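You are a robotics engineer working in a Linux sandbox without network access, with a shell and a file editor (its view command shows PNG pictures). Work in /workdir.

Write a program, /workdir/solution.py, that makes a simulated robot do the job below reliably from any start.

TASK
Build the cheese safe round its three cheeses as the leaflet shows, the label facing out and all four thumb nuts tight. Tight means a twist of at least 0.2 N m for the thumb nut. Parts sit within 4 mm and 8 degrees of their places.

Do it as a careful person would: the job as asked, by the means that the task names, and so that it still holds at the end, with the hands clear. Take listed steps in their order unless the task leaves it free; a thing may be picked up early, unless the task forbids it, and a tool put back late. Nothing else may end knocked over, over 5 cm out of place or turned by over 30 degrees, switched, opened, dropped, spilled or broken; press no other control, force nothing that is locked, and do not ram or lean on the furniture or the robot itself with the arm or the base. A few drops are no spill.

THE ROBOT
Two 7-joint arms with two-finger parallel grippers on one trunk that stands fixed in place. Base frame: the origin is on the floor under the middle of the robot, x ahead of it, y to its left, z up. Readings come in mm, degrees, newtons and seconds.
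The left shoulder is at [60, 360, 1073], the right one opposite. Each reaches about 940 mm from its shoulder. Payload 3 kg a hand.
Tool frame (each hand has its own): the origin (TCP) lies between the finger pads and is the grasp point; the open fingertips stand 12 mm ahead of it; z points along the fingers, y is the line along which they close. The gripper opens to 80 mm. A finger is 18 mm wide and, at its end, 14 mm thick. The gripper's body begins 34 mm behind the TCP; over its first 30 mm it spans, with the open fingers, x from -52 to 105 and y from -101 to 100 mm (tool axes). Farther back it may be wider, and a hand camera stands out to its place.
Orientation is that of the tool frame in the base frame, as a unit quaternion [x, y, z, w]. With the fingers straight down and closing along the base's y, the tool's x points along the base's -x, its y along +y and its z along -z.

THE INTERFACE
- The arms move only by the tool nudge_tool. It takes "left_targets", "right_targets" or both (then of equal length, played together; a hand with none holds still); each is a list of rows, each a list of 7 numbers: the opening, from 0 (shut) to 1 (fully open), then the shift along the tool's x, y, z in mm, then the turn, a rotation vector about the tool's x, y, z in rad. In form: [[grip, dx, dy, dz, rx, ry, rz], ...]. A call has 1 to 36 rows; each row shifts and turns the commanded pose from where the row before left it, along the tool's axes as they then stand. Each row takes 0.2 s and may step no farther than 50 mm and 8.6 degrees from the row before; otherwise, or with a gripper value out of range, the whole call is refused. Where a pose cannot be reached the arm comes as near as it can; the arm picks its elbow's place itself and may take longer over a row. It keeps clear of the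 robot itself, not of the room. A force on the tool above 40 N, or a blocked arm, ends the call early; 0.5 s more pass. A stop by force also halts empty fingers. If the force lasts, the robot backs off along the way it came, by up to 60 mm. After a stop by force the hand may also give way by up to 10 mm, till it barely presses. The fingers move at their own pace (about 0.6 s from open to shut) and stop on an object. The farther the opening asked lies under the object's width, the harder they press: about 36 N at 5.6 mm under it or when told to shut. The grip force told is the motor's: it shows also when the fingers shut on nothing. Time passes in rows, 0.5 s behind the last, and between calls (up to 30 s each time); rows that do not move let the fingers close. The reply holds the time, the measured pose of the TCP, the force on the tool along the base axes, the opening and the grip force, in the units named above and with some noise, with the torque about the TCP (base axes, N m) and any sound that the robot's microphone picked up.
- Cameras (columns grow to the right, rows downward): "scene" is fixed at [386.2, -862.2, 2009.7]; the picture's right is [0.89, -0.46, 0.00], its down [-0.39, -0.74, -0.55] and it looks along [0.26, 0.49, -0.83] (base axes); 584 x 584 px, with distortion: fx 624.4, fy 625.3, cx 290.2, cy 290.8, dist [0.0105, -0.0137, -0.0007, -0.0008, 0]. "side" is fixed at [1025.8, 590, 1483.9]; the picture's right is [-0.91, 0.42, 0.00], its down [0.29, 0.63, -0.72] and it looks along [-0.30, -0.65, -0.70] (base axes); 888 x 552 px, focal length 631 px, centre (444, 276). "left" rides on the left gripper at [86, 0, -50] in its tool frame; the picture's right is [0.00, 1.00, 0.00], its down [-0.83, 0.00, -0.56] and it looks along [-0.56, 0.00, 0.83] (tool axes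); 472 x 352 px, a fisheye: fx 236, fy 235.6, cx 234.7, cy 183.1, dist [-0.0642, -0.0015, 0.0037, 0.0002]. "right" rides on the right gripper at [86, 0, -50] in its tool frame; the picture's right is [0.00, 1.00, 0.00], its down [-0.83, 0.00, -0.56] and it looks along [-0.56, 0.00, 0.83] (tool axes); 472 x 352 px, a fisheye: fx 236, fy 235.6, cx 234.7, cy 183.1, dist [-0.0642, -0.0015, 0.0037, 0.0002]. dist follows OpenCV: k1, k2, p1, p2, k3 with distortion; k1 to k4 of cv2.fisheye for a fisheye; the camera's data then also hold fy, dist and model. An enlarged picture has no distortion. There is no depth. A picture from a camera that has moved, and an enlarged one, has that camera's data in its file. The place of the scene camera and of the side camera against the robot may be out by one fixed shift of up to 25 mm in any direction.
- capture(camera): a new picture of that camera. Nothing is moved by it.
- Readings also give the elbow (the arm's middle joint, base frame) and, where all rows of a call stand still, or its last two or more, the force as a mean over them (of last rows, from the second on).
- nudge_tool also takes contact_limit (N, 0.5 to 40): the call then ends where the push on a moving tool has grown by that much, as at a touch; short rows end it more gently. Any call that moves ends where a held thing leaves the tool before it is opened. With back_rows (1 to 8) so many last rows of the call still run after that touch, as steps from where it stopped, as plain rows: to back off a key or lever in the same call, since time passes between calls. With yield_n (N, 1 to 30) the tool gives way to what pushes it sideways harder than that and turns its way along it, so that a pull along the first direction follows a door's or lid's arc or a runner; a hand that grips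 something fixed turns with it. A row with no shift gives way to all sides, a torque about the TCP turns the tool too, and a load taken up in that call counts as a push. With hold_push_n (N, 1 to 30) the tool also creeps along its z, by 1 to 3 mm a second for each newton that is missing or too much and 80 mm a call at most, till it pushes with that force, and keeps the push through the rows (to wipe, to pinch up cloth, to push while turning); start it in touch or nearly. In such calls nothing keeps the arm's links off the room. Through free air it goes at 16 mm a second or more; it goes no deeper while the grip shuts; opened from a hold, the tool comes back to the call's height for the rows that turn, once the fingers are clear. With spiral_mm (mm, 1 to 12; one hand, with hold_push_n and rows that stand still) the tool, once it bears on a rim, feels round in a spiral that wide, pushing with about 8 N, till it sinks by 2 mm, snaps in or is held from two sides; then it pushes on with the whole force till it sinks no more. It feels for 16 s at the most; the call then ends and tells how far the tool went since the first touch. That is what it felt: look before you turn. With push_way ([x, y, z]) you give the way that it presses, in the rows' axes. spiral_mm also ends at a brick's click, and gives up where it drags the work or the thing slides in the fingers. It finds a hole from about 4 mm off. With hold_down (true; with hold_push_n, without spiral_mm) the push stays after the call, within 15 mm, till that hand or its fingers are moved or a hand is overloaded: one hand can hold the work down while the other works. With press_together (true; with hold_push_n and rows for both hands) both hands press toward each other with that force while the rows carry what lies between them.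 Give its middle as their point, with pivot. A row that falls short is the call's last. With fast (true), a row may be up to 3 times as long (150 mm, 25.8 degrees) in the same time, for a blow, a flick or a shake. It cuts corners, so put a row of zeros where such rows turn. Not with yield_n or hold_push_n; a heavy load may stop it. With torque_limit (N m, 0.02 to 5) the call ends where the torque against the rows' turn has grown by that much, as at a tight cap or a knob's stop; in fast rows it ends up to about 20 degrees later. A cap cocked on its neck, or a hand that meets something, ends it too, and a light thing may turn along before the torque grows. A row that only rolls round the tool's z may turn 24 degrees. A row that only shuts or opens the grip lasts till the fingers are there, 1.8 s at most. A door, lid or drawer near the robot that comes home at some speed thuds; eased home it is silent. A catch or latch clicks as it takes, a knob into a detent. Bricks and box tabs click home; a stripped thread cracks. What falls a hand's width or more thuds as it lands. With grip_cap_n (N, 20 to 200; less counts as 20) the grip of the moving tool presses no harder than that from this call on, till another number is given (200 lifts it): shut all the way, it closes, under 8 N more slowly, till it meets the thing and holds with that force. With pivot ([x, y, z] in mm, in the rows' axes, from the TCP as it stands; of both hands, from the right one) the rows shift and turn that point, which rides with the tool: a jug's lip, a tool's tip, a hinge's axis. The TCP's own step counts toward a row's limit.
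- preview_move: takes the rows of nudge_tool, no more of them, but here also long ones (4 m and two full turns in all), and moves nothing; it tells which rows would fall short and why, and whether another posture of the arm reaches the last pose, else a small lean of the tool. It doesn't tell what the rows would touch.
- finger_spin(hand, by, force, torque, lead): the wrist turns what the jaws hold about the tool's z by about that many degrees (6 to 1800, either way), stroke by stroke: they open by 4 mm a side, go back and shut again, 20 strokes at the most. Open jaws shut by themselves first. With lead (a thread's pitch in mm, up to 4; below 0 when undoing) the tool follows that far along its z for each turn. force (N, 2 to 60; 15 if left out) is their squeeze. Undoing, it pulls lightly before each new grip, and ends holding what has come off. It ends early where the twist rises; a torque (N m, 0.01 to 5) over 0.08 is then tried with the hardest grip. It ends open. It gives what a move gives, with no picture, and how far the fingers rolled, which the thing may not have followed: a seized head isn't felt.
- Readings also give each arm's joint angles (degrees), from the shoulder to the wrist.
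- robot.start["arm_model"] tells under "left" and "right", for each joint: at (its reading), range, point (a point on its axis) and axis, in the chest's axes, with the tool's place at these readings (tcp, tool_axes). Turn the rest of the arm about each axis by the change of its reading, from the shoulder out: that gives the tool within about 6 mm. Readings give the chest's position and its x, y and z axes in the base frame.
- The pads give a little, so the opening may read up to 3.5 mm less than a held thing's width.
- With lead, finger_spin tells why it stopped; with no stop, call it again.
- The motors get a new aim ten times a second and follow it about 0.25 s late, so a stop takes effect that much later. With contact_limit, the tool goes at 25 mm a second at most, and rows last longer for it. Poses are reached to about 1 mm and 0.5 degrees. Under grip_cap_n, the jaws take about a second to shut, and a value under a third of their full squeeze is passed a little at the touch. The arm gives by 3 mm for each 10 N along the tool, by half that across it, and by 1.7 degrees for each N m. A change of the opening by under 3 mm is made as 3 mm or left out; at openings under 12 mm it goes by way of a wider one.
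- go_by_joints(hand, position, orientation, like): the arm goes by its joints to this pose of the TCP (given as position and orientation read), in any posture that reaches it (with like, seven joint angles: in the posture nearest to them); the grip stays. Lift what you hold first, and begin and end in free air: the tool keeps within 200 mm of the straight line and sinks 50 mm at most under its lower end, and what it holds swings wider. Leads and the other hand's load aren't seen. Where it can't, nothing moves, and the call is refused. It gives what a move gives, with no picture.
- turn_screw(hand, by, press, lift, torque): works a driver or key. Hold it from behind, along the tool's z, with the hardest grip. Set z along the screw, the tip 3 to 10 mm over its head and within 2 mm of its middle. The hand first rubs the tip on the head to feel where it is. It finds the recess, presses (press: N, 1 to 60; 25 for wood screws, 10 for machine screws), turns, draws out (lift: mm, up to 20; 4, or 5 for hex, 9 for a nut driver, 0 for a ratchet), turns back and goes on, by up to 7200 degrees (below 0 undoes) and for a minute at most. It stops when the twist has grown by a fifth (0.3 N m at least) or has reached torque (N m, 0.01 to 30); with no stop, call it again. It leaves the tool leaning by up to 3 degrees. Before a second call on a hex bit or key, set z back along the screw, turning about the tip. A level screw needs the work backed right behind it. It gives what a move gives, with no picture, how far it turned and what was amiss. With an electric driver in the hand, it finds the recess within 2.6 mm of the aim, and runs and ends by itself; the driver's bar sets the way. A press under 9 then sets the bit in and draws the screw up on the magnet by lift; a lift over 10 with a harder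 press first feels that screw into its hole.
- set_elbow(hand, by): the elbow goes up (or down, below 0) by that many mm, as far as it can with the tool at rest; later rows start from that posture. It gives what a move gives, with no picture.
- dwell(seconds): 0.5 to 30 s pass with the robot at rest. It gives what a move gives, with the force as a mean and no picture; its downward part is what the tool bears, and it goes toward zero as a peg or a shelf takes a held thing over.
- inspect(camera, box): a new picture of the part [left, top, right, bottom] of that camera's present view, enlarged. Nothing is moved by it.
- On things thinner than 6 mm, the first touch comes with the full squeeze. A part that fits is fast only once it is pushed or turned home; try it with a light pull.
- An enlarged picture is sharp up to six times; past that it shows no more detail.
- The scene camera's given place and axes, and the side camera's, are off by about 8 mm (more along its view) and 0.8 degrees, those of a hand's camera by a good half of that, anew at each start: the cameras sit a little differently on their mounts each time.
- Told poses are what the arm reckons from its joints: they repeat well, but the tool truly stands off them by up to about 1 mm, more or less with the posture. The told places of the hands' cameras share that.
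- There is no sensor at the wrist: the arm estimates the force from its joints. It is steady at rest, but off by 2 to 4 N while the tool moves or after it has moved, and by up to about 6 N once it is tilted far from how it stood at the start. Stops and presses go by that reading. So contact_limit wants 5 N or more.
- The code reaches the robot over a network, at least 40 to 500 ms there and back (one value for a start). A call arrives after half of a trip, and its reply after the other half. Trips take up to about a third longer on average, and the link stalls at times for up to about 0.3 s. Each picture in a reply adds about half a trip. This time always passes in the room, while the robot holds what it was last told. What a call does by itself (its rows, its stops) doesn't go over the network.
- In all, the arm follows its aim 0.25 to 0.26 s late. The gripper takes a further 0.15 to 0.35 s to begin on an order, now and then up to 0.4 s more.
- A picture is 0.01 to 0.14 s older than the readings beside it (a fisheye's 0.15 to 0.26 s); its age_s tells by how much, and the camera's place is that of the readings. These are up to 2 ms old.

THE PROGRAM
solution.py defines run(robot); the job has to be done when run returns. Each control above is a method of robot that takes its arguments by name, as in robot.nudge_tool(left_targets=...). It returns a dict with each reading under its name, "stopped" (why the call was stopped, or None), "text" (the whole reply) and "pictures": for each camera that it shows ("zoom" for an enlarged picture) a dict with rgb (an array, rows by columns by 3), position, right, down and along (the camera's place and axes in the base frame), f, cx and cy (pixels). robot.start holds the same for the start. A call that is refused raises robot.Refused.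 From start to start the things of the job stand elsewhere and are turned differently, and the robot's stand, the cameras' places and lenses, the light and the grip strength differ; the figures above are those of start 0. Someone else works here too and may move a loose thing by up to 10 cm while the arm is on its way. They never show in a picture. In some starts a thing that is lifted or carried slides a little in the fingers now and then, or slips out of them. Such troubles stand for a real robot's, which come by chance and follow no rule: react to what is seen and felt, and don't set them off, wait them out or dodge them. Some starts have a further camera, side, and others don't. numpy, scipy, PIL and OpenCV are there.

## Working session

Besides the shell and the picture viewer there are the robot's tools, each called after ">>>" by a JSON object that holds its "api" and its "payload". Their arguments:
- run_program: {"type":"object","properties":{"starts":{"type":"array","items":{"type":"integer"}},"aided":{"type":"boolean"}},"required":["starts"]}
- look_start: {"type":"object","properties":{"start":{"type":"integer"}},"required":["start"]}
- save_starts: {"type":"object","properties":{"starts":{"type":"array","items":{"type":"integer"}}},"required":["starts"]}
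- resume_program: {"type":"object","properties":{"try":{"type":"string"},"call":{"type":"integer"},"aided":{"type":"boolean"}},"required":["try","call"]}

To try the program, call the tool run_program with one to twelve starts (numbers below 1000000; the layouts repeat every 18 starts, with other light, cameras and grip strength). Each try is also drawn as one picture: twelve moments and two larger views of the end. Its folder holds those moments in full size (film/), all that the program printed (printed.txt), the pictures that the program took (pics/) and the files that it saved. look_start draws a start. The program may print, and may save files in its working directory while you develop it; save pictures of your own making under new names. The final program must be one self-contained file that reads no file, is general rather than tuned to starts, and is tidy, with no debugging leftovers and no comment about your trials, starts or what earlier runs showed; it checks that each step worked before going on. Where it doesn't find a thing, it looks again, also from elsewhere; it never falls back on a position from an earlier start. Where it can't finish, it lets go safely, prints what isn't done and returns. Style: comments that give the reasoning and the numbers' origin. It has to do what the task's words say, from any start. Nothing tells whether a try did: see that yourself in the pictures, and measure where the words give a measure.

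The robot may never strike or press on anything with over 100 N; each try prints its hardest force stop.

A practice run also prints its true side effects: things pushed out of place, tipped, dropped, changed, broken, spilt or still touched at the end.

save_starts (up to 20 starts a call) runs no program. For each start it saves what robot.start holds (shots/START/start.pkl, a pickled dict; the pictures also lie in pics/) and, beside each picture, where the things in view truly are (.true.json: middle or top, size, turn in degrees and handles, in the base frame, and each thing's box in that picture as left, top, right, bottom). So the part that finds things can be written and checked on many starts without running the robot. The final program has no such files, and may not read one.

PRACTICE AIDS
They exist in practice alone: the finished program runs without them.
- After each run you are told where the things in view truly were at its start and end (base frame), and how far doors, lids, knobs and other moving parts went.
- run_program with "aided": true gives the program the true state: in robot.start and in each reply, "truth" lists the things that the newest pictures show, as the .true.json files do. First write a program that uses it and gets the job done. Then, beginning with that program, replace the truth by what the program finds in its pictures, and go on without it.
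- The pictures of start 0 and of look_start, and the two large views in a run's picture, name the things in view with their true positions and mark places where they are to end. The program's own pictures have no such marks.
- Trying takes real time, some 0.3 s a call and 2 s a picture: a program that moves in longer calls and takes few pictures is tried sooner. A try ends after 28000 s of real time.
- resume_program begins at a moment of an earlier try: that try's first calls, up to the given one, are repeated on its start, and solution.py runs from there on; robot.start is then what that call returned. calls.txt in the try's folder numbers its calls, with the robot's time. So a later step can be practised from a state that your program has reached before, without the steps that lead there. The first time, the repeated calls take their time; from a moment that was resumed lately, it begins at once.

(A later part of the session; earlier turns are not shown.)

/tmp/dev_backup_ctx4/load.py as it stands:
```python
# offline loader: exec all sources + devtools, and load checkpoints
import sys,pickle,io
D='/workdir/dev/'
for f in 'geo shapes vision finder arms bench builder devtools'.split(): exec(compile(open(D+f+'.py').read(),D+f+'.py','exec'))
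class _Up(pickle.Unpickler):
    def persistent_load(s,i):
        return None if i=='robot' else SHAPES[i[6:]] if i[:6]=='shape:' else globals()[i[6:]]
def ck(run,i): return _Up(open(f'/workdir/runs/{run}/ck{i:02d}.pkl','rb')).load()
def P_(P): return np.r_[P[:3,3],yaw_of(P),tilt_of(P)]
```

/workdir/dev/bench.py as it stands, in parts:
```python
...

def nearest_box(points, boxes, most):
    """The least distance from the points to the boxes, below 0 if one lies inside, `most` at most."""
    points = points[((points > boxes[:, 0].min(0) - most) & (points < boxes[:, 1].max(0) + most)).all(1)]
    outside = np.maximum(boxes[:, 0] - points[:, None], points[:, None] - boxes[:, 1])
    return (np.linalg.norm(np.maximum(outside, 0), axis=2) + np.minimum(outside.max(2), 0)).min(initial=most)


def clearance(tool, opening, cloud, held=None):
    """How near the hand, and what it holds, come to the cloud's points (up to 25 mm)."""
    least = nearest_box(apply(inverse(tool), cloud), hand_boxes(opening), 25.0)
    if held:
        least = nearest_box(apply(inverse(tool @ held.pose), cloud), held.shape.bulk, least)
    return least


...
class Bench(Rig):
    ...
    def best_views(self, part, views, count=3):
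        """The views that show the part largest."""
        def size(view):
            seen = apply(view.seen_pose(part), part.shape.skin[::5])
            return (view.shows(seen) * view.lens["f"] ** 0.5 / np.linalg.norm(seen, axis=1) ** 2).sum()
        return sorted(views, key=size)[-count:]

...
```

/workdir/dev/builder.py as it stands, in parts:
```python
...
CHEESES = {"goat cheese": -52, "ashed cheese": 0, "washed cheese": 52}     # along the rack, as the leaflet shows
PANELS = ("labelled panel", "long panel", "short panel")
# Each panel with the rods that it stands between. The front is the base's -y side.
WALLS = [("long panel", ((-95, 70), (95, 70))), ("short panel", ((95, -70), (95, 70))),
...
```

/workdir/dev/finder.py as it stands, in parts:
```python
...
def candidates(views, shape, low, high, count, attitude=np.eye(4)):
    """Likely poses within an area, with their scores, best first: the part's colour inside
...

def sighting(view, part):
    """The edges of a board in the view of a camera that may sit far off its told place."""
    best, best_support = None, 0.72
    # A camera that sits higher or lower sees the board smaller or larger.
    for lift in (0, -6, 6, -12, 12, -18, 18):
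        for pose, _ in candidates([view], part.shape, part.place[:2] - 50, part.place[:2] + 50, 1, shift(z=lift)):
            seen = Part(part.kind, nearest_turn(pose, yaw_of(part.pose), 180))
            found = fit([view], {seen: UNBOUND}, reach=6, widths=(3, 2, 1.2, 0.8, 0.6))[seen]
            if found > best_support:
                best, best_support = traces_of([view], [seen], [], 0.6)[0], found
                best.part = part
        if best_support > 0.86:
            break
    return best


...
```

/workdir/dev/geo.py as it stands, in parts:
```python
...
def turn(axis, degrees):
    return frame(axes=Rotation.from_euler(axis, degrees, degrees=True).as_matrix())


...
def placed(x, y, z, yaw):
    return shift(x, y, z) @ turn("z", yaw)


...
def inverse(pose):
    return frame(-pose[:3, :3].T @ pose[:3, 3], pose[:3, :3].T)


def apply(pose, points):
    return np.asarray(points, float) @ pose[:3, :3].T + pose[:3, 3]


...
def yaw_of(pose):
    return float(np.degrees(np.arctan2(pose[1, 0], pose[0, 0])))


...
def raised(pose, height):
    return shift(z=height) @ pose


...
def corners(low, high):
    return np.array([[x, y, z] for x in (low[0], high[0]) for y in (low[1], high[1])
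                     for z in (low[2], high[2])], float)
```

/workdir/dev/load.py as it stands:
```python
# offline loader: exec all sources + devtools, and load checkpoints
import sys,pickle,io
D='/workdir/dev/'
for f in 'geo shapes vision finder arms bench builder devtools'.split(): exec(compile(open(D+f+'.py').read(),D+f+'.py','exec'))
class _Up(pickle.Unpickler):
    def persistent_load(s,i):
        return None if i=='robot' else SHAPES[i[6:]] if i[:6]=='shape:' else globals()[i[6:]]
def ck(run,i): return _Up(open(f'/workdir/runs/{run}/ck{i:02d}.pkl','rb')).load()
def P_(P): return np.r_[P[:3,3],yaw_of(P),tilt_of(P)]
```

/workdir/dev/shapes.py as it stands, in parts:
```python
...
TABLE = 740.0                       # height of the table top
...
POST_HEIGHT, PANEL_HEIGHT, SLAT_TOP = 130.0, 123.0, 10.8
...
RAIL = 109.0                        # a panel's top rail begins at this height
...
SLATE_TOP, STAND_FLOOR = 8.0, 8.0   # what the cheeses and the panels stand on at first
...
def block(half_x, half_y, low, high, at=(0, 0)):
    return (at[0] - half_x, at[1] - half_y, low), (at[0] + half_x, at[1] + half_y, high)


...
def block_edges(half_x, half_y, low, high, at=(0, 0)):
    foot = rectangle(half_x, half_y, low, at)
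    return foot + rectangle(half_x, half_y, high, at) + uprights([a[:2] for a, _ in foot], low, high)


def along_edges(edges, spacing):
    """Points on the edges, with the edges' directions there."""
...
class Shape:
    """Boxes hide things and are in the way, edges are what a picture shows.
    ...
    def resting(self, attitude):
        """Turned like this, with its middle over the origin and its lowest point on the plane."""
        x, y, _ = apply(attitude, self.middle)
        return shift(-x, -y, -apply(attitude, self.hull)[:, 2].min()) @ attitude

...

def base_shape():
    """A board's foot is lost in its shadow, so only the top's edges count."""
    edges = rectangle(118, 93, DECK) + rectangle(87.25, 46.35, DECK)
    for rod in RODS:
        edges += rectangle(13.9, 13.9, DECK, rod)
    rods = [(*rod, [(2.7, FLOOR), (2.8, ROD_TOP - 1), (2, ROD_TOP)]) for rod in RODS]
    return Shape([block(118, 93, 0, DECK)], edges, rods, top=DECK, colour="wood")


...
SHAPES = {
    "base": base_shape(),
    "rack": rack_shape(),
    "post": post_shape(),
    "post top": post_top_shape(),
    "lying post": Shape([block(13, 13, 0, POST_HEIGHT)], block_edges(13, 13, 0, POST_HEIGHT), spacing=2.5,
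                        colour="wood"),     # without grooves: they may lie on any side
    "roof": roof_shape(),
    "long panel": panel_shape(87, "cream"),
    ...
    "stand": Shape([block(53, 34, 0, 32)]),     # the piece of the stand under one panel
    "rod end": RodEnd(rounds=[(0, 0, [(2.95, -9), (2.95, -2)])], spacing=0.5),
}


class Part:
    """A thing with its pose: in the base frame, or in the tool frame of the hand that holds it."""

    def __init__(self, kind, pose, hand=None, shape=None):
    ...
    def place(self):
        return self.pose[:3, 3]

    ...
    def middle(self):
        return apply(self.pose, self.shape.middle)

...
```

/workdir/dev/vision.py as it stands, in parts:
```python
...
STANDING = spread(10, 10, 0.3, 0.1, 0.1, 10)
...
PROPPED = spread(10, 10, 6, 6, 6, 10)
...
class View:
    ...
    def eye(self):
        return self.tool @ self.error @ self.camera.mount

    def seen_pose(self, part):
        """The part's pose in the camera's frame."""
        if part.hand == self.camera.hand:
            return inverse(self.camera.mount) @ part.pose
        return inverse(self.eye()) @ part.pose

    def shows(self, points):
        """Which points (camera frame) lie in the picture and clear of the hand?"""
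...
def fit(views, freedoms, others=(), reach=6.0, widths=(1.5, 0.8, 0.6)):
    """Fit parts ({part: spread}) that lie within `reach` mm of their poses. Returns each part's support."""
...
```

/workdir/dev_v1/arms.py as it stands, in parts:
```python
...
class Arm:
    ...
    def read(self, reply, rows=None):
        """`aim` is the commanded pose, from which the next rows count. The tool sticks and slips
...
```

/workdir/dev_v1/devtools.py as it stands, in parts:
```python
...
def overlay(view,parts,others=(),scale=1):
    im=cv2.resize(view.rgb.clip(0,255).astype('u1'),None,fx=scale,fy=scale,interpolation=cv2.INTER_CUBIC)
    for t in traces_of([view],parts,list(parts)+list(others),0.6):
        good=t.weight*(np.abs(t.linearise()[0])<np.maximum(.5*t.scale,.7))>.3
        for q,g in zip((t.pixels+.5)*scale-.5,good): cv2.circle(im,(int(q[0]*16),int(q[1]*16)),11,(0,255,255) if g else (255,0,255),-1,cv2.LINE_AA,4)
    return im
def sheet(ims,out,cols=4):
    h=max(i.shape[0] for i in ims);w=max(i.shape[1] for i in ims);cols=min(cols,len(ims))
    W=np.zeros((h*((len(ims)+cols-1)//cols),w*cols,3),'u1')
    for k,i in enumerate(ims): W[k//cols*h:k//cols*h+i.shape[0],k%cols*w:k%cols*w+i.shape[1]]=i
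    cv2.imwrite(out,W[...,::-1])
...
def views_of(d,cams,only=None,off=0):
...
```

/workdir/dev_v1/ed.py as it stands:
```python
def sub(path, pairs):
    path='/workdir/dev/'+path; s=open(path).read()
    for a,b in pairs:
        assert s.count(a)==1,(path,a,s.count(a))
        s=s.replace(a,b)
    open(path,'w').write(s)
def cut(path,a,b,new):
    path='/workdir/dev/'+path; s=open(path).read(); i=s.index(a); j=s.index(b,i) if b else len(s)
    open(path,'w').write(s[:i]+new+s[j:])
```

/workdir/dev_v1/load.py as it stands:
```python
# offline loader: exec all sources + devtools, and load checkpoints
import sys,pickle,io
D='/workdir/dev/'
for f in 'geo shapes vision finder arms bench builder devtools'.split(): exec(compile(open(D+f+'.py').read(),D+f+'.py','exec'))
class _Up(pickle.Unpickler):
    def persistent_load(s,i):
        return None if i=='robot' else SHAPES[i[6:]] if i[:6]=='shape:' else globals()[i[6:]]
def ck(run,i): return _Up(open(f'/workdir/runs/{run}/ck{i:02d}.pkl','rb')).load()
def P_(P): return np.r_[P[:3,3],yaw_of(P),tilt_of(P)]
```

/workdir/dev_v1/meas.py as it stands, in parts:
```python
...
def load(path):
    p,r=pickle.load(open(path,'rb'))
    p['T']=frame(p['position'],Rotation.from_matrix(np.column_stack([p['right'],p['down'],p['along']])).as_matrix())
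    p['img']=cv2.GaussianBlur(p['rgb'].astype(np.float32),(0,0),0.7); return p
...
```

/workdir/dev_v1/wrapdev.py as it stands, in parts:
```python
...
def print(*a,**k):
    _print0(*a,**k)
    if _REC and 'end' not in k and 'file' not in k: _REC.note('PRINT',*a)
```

View /tmp/a.png

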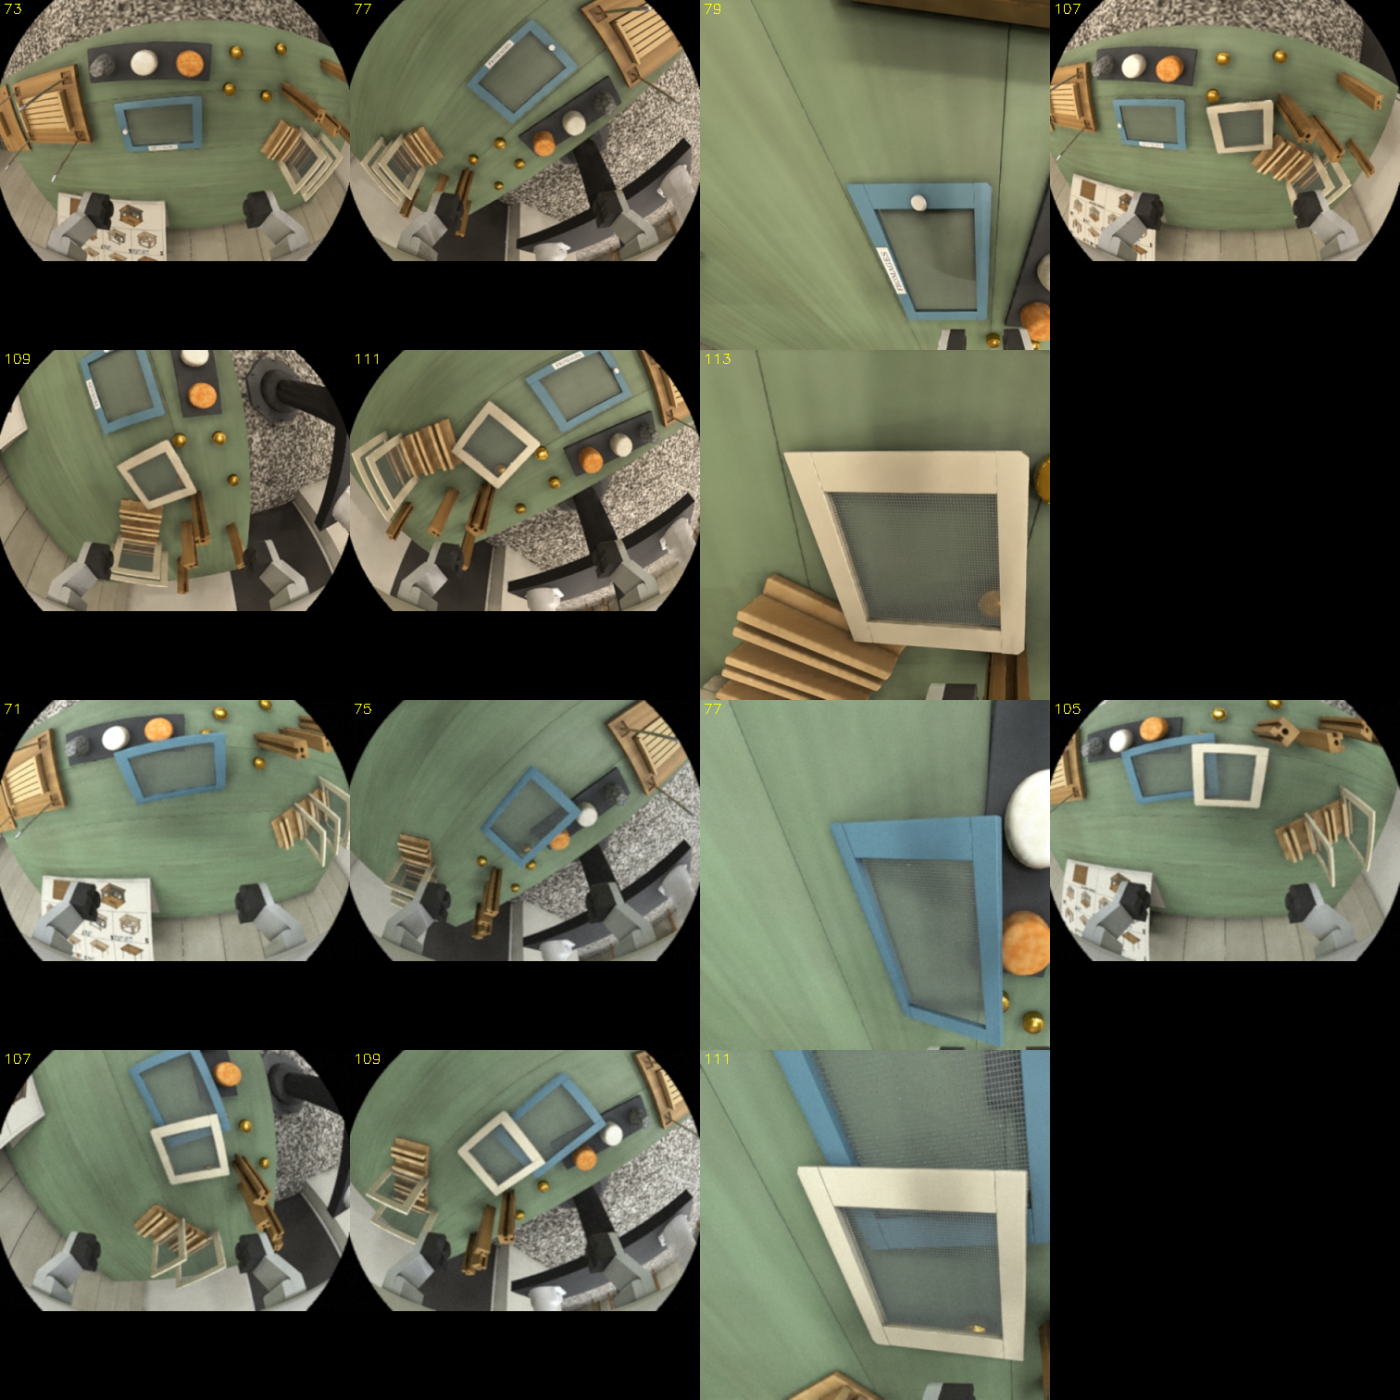

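```bash
cd /workdir; cat > /tmp/e2.py <<'E'
exec(open('/workdir/dev/ed.py').read())
s=open('/workdir/dev/bench.py').read(); i=s.index('def nearest_box'); j=s.index('def clearance')
nb=s[i:j]; open('/workdir/dev/bench.py','w').write(s[:i]+s[j:])
sub('geo.py',[('''                     for z in (low[2], high[2])], float)
''','''                     for z in (low[2], high[2])], float)


'''+nb.rstrip()+'\n')])
sub('finder.py',[('''def sighting(view, part):''','''def best_views(part, views, count=3):
    """The views that show the part largest."""
    def size(view):
        seen = apply(view.seen_pose(part), part.shape.skin[::5])
        return (view.shows(seen) * view.lens["f"] ** 0.5 / np.linalg.norm(seen, axis=1) ** 2).sum()
    return sorted(views, key=size)[-count:]


def overlaps(part, others):
    """Does it take up room that others have? The box round a turned body has empty corners, 0.3 radii deep."""
    depth = 1 + 0.3 * part.shape.high[0] if part.shape.is_round else 2.5
    for other in others:
        points = np.vstack([other.shape.hull if other.shape.is_round else other.shape.skin, other.shape.bulk.mean(1)])
        points = apply(inverse(part.pose) @ other.pose, points)
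        if other.kind != "stand" and nearest_box(points, part.shape.bulk, 1.0) < -depth:
            return True
    return False


def ground_at(place, others):
    """The height of the highest flat thing under a place."""
    heights = [TABLE]
    for other in others:
        spot = apply(inverse(other.pose), place)[:2]
        heights += [other.place[2] + (STAND_FLOOR if other.kind == "stand" else high[2])
                    for low, high in other.shape.boxes if ((low[:2] < spot) & (spot < high[:2])).all()]
    return max(heights)


def make_out(guess, views, others, grounds):
    """Fit a part in each way in which it may rest about there. Returns the best fit and its
    support. A loose fit finds edges more easily, so it has to be better by a margin."""
    shape, yaw = guess.shape, yaw_of(guess.pose)
    if shape.is_round:
        level = [np.eye(4), turn("x", 180)]
        propped = [np.eye(4)] + [turn("z", heading) @ turn("x", 100) for heading in range(0, 360, 30)]
    else:
        lie = turn("x", 90 * guess.has_fallen)
        level = [turn("z", about) @ lie for about in range(0, 360 if shape.bore else 1, 90)]
        propped = [turn(axis, degrees) @ lie for axis in "xy" for degrees in (-20, -8, 8, 20)]
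    fits = []
    for attitudes, heights, sigma, margin in ((level, grounds, STANDING, 0), (propped, {TABLE, max(grounds)}, PROPPED, 0.08)):
        for attitude in attitudes:
            for height in heights:
                part = Part(guess.kind, placed(*guess.middle[:2], height, yaw) @ shape.resting(attitude), shape=shape)
                support = fit(views, {part: sigma}, others, 8 if shape.is_round else 14)[part]
                fits.append((part, support - margin))
    return max(fits, key=lambda found: found[1])


def sighting(view, part):''')])
E
python3 /tmp/e2.py; cat > dev/f1.py <<'E'
exec(open('/workdir/dev/load.py').read())
CASES=[('015_start0',21,'goat cheese',(72,74,76),(78,80),(767,-212)),('015_start0',21,'ashed cheese',(90,92,94),(96,98),(790,-127)),
('015_start5',21,'goat cheese',(77,79,81),(83,85),(782,-221)),
('015_start5',21,'nut',(117,119,121),(123,125),(733,-309)),('015_start5',21,'post',(149,151,153),(155,157),(759,-161)),('015_start5',21,'post',(180,182,184),(186,188),(740,-35)),
('015_start2',21,'labelled panel',(73,75,77),(79,),(759,-155)),('015_start2',21,'short panel',(107,109,111),(113,),(750,50)),
('015_start4',21,'labelled panel',(71,73,75),(77,),(726,-87)),('015_start4',21,'short panel',(105,107,109),(111,),(739,21))]
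def refresh(b):
    for p in b.parts: p.shape=SHAPES[p.kind]
ims=[]
for k,(run,i,kind,far,near,at) in enumerate(CASES):
    if len(sys.argv)>1 and str(k) not in sys.argv[1:]: continue
    b=ck(run,i); cams={a.name:a.camera for a in b.arms}
    V=views_of('/workdir/runs/'+run,cams,set(far+near)|{x-1 for x in far+near}); 
    F=[V[j] for j in far]; N=[V[j] for j in near]
    others=[p for p in b.parts if p.kind!=kind]; at=np.array(at,float)+(20,-15); t=time.time()
    lies=[(SHAPES[kind],np.eye(4))]
    if kind=='post' or 'panel' in kind: sh=SHAPES['lying post' if kind=='post' else kind]; lies.append((sh,sh.resting(turn('x',90))))
    C=[(Part(kind,p,shape=sh),s,h) for sh,a in lies for h in (0,16) for p,s in candidates(F,sh,at-150,at+150,4,raised(a,h))]
    C.sort(key=lambda c:-c[1]); print('==',k,run,kind,at-(20,-15),'%.1fs'%(time.time()-t))
    for g,s,h in C[:5]:
        t=time.time(); p,sup=make_out(g,F,others,{ground_at(g.middle,others)})
        line='  %.3f h%d %s fallen=%d -> %s %s sup %.2f %.1fs'%(s,h,g.middle,g.has_fallen,p.middle,P_(p.pose)[3:],sup,time.time()-t)
        if np.linalg.norm(p.middle[:2]-at+(20,-15))<12:
            p,sup=make_out(p,F[:1]+N if len(N)<2 else N,others,{ground_at(p.middle,others)}); line+=' near %s %s %.2f'%(p.middle,P_(p.pose)[3:],sup); last=overlay(N[0],[p],others)
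        print(line)
    ims.append(cv2.resize(last,(350,350)))
sheet(ims,'/tmp/a.png',4)
E
python3 dev/f1.py
```

```text
== 0 015_start0 goat cheese [ 767. -212.] 0.2s
  0.365 h0 [ 769.   -211.    755.25] fallen=0 -> [ 767.76 -212.4   760.79] [-142.49  107.77] sup 0.88 2.4s near [ 766.75 -211.99  761.84] [-139.02  108.  ] 0.91
  0.295 h16 [ 765.   -213.    771.25] fallen=0 -> [ 767.76 -212.34  760.58] [-142.65  107.71] sup 0.87 1.5s near [ 766.76 -211.95  761.78] [-139.8   107.75] 0.89
  0.004 h0 [ 769.   -185.    755.25] fallen=0 -> [ 773.66 -200.68  740.44] [ 1.15 13.14] sup 0.19 1.6s
== 1 015_start0 ashed cheese [ 790. -127.] 0.2s
  0.121 h0 [ 768.   -210.    763.75] fallen=0 -> [ 761.69 -205.65  758.35] [-138.46  106.77] sup 0.41 1.9s
  0.110 h0 [ 792.   -130.    763.75] fallen=0 -> [ 790.19 -127.07  763.62] [0.41 0.02] sup 0.62 1.8s near [ 789.72 -126.72  763.82] [1.98 0.  ] 0.76
  0.086 h16 [ 768.   -210.    779.75] fallen=0 -> [ 761.69 -205.63  758.35] [-138.45  106.91] sup 0.42 1.8s
  0.080 h16 [ 786.   -134.    779.75] fallen=0 -> [ 790.19 -127.08  763.6 ] [0.12 0.02] sup 0.63 1.8s near [ 789.7  -126.72  763.84] [1.95 0.  ] 0.76
  0.013 h0 [ 664.   -278.    763.75] fallen=0 -> [ 661.83 -280.87  743.94] [13.2  94.19] sup 0.48 3.4s
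== 2 015_start5 goat cheese [ 782. -221.] 0.2s
  0.591 h0 [ 782.   -222.    755.25] fallen=0 -> [ 782.41 -222.29  755.11] [-0.59  0.02] sup 0.97 1.6s near [ 782.35 -221.77  755.55] [-2.3  0. ] 0.97
  0.324 h16 [ 780.   -224.    771.25] fallen=0 -> [ 782.41 -222.28  755.09] [-0.71  0.02] sup 0.97 1.6s near [ 782.33 -221.77  755.55] [-2.77  0.  ] 0.97
  0.004 h16 [ 754.   -220.    771.25] fallen=0 -> [ 770.72 -222.67  773.76] [117.02 103.23] sup 0.15 1.5s near [ 782.36 -221.77  755.55] [116.08   0.  ] 0.96
  0.003 h0 [ 808.   -228.    755.25] fallen=0 -> [ 793.01 -224.76  750.65] [-156.54   96.49] sup 0.14 1.6s near [ 782.33 -221.78  755.51] [-144.81    0.  ] 0.98
== 3 015_start5 nut [ 733. -309.] 0.2s
  0.426 h0 [ 733. -308.  749.] fallen=0 -> [ 733.07 -307.11  754.21] [-179.59   96.6 ] sup 0.67 1.3s near [ 733.31 -308.82  749.04] [-177.34  180.  ] 0.95
  0.231 h16 [ 733. -310.  765.] fallen=0 -> [ 733.42 -309.44  754.47] [11.68  6.24] sup 0.69 1.2s near [ 733.33 -308.78  749.05] [ 12.78 180.  ] 0.92
  0.042 h0 [ 731. -326.  749.] fallen=0 -> [ 726.32 -328.98  752.16] [-177.24  101.03] sup 0.72 1.9s
  0.041 h16 [ 609. -338.  765.] fallen=0 -> [ 608.89 -335.24  753.37] [ 85.28 103.18] sup 0.92 1.4s
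  0.039 h0 [ 605. -338.  749.] fallen=0 -> [ 607.99 -337.02  752.47] [ 88.61 102.95] sup 0.92 1.5s
== 4 015_start5 post [ 759. -161.] 0.5s
  0.321 h0 [ 759. -162.  805.] fallen=0 -> [ 759.75 -161.77  804.65] [-23.74   0.1 ] sup 0.67 2.6s near [ 759.63 -161.13  804.92] [-114.87    0.05] 0.92
  0.197 h0 [ 659. -326.  753.] fallen=1 -> [ 654.64 -332.79  756.35] [85.64 89.35] sup 0.57 2.6s
  0.167 h16 [ 667. -326.  769.] fallen=1 -> [ 654.63 -332.76  756.49] [85.66 89.38] sup 0.56 2.7s
  0.070 h0 [ 721. -326.  753.] fallen=1 -> [ 698.48 -335.96  755.66] [85.65 89.4 ] sup 0.51 2.6s
  0.056 h16 [ 919. -326.  821.] fallen=0 -> [ 924.42 -342.17  804.89] [-108.22    0.  ] sup 0.20 1.5s
== 5 015_start5 post [740. -35.] 0.5s
  0.261 h0 [ 760. -162.  805.] fallen=0 -> [ 760.04 -161.82  804.61] [-115.64    0.17] sup 0.79 2.0s
  0.234 h0 [740. -36. 805.] fallen=0 -> [740.77 -35.66 804.51] [14.54  0.05] sup 0.71 2.0s near [740.29 -35.44 804.89] [14.86  0.03] 0.96
  0.099 h0 [904.  58. 753.] fallen=1 -> [903.8   68.69 760.45] [114.64  90.03] sup 0.62 2.3s
  0.064 h16 [908.  54. 769.] fallen=1 -> [903.7   68.72 760.45] [114.57  90.03] sup 0.62 2.4s
  0.055 h16 [898.   0. 821.] fallen=0 -> [888.17  11.03 804.99] [87.83  0.01] sup 0.10 2.2s
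== 6 015_start2 labelled panel [ 759. -155.] 0.9s
  0.427 h0 [ 761. -155.  743.] fallen=1 -> [ 760.15 -156.81  742.93] [89.74 90.08] sup 0.67 2.1s near [ 759.68 -156.45  743.26] [90.02 90.11] 0.59
  0.234 h16 [ 758. -158.  759.] fallen=1 -> [ 760.15 -156.79  742.93] [89.74 90.06] sup 0.67 2.1s near [ 759.68 -156.45  743.26] [90.01 90.11] 0.59
  0.059 h16 [ 749.  -144.   817.5] fallen=0 -> [ 743.42 -156.34  801.51] [90.68  0.19] sup 0.18 2.0s
  0.053 h0 [ 653. -140.  743.] fallen=1 -> [ 654.48 -155.48  764.02] [ 89.74 109.95] sup 0.28 3.2s
  0.046 h0 [ 657.  -172.   801.5] fallen=0 -> [ 655.41 -184.62  801.58] [84.22  0.2 ] sup 0.26 1.9s
== 7 015_start2 short panel [750.  50.] 0.7s
  0.376 h16 [752.  47. 759.] fallen=1 -> [750.99  47.66 755.94] [103.04  96.45] sup 0.54 2.0s near [749.76  48.87 752.94] [102.92  92.36] 0.44
  0.338 h0 [755.  53. 743.] fallen=1 -> [754.75  49.6  743.1 ] [12.11 90.02] sup 0.40 1.6s near [750.3   49.19 751.69] [12.95 97.57] 0.37
  0.135 h0 [898.  157.  801.5] fallen=0 -> [897.74 167.41 801.53] [54.09  0.01] sup 0.29 1.4s
  0.135 h16 [812.  179.  817.5] fallen=0 -> [801.03 180.87 809.28] [91.32  0.01] sup 0.32 3.0s
  0.131 h16 [884.  137.  817.5] fallen=0 -> [889.78 158.33 801.46] [54.81  0.02] sup 0.22 1.5s
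== 8 015_start4 labelled panel [726. -87.] 1.0s
  0.187 h16 [731. -84. 759.] fallen=1 -> [727.55 -87.52 764.04] [ 96.3  112.67] sup 0.59 1.9s near [725.03 -87.21 765.79] [ 96.23 111.26] 0.46
  0.170 h0 [725. -84. 743.] fallen=1 -> [727.31 -87.25 763.31] [ 96.34 112.21] sup 0.55 1.9s near [725.01 -87.2  765.83] [ 96.23 111.26] 0.46
  0.080 h16 [ 670.  -118.   817.5] fallen=0 -> [ 667.56 -117.48  809.01] [92.47  0.07] sup 0.23 3.9s
  0.063 h0 [ 670.  -114.   801.5] fallen=0 -> [ 667.8  -117.72  809.03] [92.38  0.04] sup 0.22 4.6s
  0.053 h0 [ 682.  -112.   801.5] fallen=0 -> [ 668.54 -114.8   809.2 ] [101.81   0.05] sup 0.20 4.0s
== 9 015_start4 short panel [739.  21.] 0.6s
  0.470 h16 [738.  21. 759.] fallen=1 -> [739.93  21.81 753.54] [89.68 99.62] sup 0.48 1.8s near [740.84  22.58 743.26] [89.73 89.97] 0.41
  0.437 h0 [741.  24. 743.] fallen=1 -> [739.26  21.03 756.64] [89.44 96.71] sup 0.48 1.7s near [740.85  22.58 743.26] [89.74 89.97] 0.42
  0.094 h16 [735. -84. 759.] fallen=1 -> [737.54 -86.83 742.96] [178.01  89.98] sup 0.28 1.5s
  0.083 h0 [735. -81. 743.] fallen=1 -> [736.63 -81.3  743.24] [86.65 89.99] sup 0.32 1.5s
  0.079 h16 [673.   -6.  817.5] fallen=0 -> [670.42  -8.52 801.3 ] [87.08  0.02] sup 0.22 1.5s
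```

View /tmp/a.png

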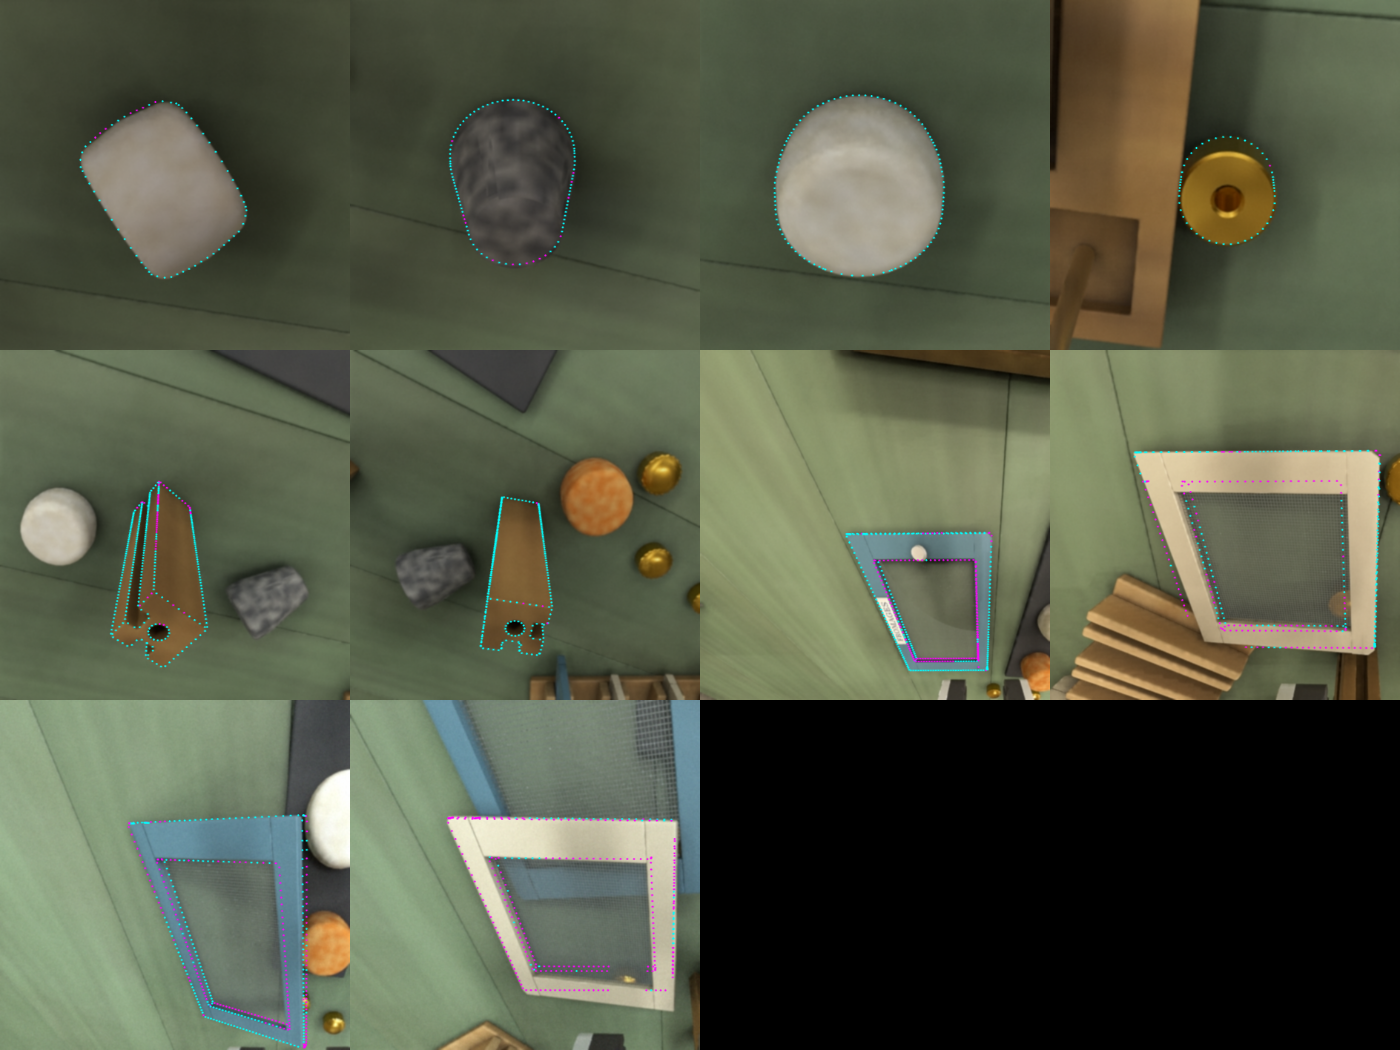

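```bash
cd /workdir; cat > /tmp/e3.py <<'E'
exec(open('/workdir/dev/ed.py').read())
sub('shapes.py',[('''def base_shape():''','''class FlatPanel(Shape):
    """A panel that lies shows little but its outline and that of the gauze. Where the eye sees a side
    of the frame, that is this side's lower edge, or the gauze in the middle plane; else the upper edge."""

    def __init__(self, standing):
        half = standing.high[0]
        outer = [(-half, 0, 0), (half, 0, 0), (half, 0, PANEL_HEIGHT), (-half, 0, PANEL_HEIGHT)]
        inner = [(20 - half, 0, 14), (20 - half, 0, RAIL), (half - 20, 0, RAIL), (half - 20, 0, 14)]
        edges = [(ring[i - 1], ring[i]) for ring in (outer, inner) for i in range(4)]
        super().__init__(standing.boxes, edges, spacing=4.0, colour=standing.colour)
        self.lowest = np.where(np.arange(len(self.points)) < len(along_edges(edges[:4], 4.0)[0]), -3, 0)

    def seen_from(self, eye):
        side_shows = (np.cross((0, 1, 0), self.directions) * (eye - self.points)).sum(1) > 0
        return self.points + np.outer(np.where(side_shows, self.lowest, 3), (0, np.sign(eye[1]), 0)), self.directions


def base_shape():'''),
('''    "lying post": Shape([block(13, 13, 0, POST_HEIGHT)], block_edges(13, 13, 0, POST_HEIGHT), spacing=2.5,
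                        colour="wood"),     # without grooves: they may lie on any side
''',''),
('''spacing=0.5),
}
''','''spacing=0.5),
}
PANELS = ("labelled panel", "long panel", "short panel")
# How the tall parts look once they have toppled. A post's grooves may lie on any side, so they are left out.
TOPPLED = {kind: FlatPanel(SHAPES[kind]) for kind in PANELS}
TOPPLED["post"] = Shape([block(13, 13, 0, POST_HEIGHT)], block_edges(13, 13, 0, POST_HEIGHT), spacing=2.5, colour="wood")
''')])
sub('builder.py',[('PANELS = ("labelled panel", "long panel", "short panel")\n','')])
sub('finder.py',[('''        level = [turn("z", about) @ lie for about in range(0, 360 if shape.bore else 1, 90)]
        propped = [turn(axis, degrees) @ lie for axis in "xy" for degrees in (-20, -8, 8, 20)]
''','''        quarters = 4 if shape.bore else 2 if guess.has_fallen and guess.kind == "short panel" else 1
        level = [turn("z", 90 * quarter) @ lie for quarter in range(quarters)]
        propped = [turn(axis, degrees) @ lie for lie in level[:2] for axis in "xy" for degrees in (-20, -8, 8, 20)]
'''),
('''                support = fit(views, {part: sigma}, others, 8 if shape.is_round else 14)[part]
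                fits.append((part, support - margin))
''','''                support = fit(views, {part: sigma}, others, 8 if shape.is_round else 14, (3, 2, 1.2, 0.8, 0.6))[part]
                is_sunk = apply(part.pose, shape.hull)[:, 2].min() < TABLE - 3
                fits.append((part, 0.0 if is_sunk else support - margin))
''')])
E
python3 /tmp/e3.py; sed -i "s/sh=SHAPES\['lying post' if kind=='post' else kind\]/sh=TOPPLED[kind]/; s/for g,s,h in C\[:5\]/for g,s,h in C[:2]/; s/F\[:1\]+N if/F+N if/" dev/f1.py
sed -i "s/        return None if i=='robot' else SHAPES\[i\[6:\]\] if i\[:6\]=='shape:'/        return None if i=='robot' else TOPPLED[i[6:]] if i[:6]=='topld:' else SHAPES.get(i[6:],SHAPES['nut']) if i[:6]=='shape:'/" dev/load.py; python3 dev/f1.py 6 7 8 9
```

```text
== 6 015_start2 labelled panel [ 759. -155.] 1.1s
  0.406 h0 [ 761. -155.  743.] fallen=1 -> [ 760.47 -156.78  742.67] [89.76 90.07] sup 0.86 1.9s near [ 760.47 -156.6   742.67] [89.88 90.11] 0.81
  0.214 h16 [ 758. -158.  759.] fallen=1 -> [ 760.47 -156.78  742.68] [89.76 90.07] sup 0.86 1.8s near [ 760.47 -156.59  742.67] [89.88 90.11] 0.80
== 7 015_start2 short panel [750.  50.] 0.6s
  0.413 h16 [749.  47. 759.] fallen=1 -> [750.71  47.68 756.65] [102.95  96.64] sup 0.71 3.5s near [750.53  48.04 756.24] [103.11  96.66] 0.67
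  0.357 h0 [752.  53. 743.] fallen=1 -> [750.71  47.69 756.62] [102.96  96.63] sup 0.70 3.4s near [750.53  48.06 756.16] [103.07  96.68] 0.68
== 8 015_start4 labelled panel [726. -87.] 1.0s
  0.185 h16 [731. -87. 759.] fallen=1 -> [722.87 -84.08 742.89] [94.58 90.01] sup 0.39 2.2s near [723.04 -84.58 742.39] [96.21 90.05] 0.46
  0.183 h0 [728. -81. 743.] fallen=1 -> [722.72 -84.04 742.67] [95.42 90.02] sup 0.45 2.4s near [723.16 -86.   742.43] [96.16 90.04] 0.48
== 9 015_start4 short panel [739.  21.] 0.7s
  0.472 h16 [738.  21. 759.] fallen=1 -> [739.41  20.05 760.36] [-89.77  79.5 ] sup 0.76 3.7s near [739.19  20.78 758.15] [-89.91  80.03] 0.60
  0.429 h0 [741.  24. 743.] fallen=1 -> [739.3   20.26 759.62] [ 90.14 100.2 ] sup 0.75 4.7s near [739.36  21.16 756.21] [89.86 99.59] 0.60
```

```bash
cd /workdir; cat > /tmp/d.py <<'E'
exec(open('/workdir/dev/load.py').read())
run='015_start4'; b=ck(run,21); cams={a.name:a.camera for a in b.arms}; V=views_of('/workdir/runs/'+run,cams,range(70,78)); F=[V[j] for j in(71,73,75)]
kind='labelled panel'; sh=TOPPLED[kind]; others=[p for p in b.parts if p.kind!=kind]
for t in (0,8,15,20,25,30):
  for W in ((3,2,1.2,.8,.6),(6,4,3,2,1.2,.8,.6)):
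    for reach in (14,0):
        p=Part(kind,placed(729,-84,TABLE,96)@sh.resting(turn('x',90+t)),shape=sh)
        s=fit(F,{p:PROPPED},others,reach,W)[p]; print(t,len(W),reach,'%.2f'%s,p.middle,P_(p.pose)[3:],apply(p.pose,sh.hull)[:,2].min().round(1))
E
python3 /tmp/d.py
```

```text
0 5 14 0.50 [723.23 -83.74 740.69] [95.89 90.59] 736.3
0 5 0 0.25 [730.68 -84.25 747.14] [95.19 93.72] 738.2
0 7 14 0.50 [723.44 -83.46 740.18] [96.15 90.67] 736.0
0 7 0 0.42 [723.81 -83.46 740.82] [95.26 89.17] 732.5
8 5 14 0.64 [727.52 -87.15 763.11] [ 96.21 111.98] 736.6
8 5 0 0.30 [730.44 -85.4  757.73] [ 95.88 100.52] 742.6
8 7 14 0.70 [728.03 -87.73 764.14] [ 96.22 112.92] 736.7
8 7 0 0.70 [728.04 -87.72 764.12] [ 96.24 112.95] 736.6
15 5 14 0.71 [728.04 -87.73 764.14] [ 96.25 112.94] 736.7
15 5 0 0.71 [728.03 -87.64 763.99] [ 96.28 112.93] 736.4
15 7 14 0.70 [728.03 -87.75 764.17] [ 96.23 112.93] 736.7
15 7 0 0.70 [728.04 -87.74 764.15] [ 96.24 112.92] 736.7
20 5 14 0.71 [728.04 -87.74 764.17] [ 96.24 112.95] 736.7
20 5 0 0.70 [727.97 -87.29 764.15] [ 96.35 113.03] 736.6
20 7 14 0.70 [728.04 -87.74 764.19] [ 96.24 112.96] 736.7
20 7 0 0.70 [728.04 -87.74 764.2 ] [ 96.24 112.93] 736.8
25 5 14 0.71 [728.04 -87.75 764.21] [ 96.23 112.95] 736.8
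25 5 0 0.70 [727.97 -87.23 764.2 ] [ 96.34 113.04] 736.7
25 7 14 0.70 [728.05 -87.74 764.22] [ 96.24 112.94] 736.8
25 7 0 0.70 [728.05 -87.74 764.23] [ 96.25 112.95] 736.8
30 5 14 0.57 [726.97 -88.56 767.74] [ 96.35 114.13] 739.4
30 5 0 0.50 [726.91 -87.6  770.08] [ 96.49 114.9 ] 739.7
30 7 14 0.63 [727.58 -87.79 764.45] [ 96.3  113.04] 736.8
30 7 0 0.70 [728.04 -87.76 764.23] [ 96.25 112.97] 736.8
```

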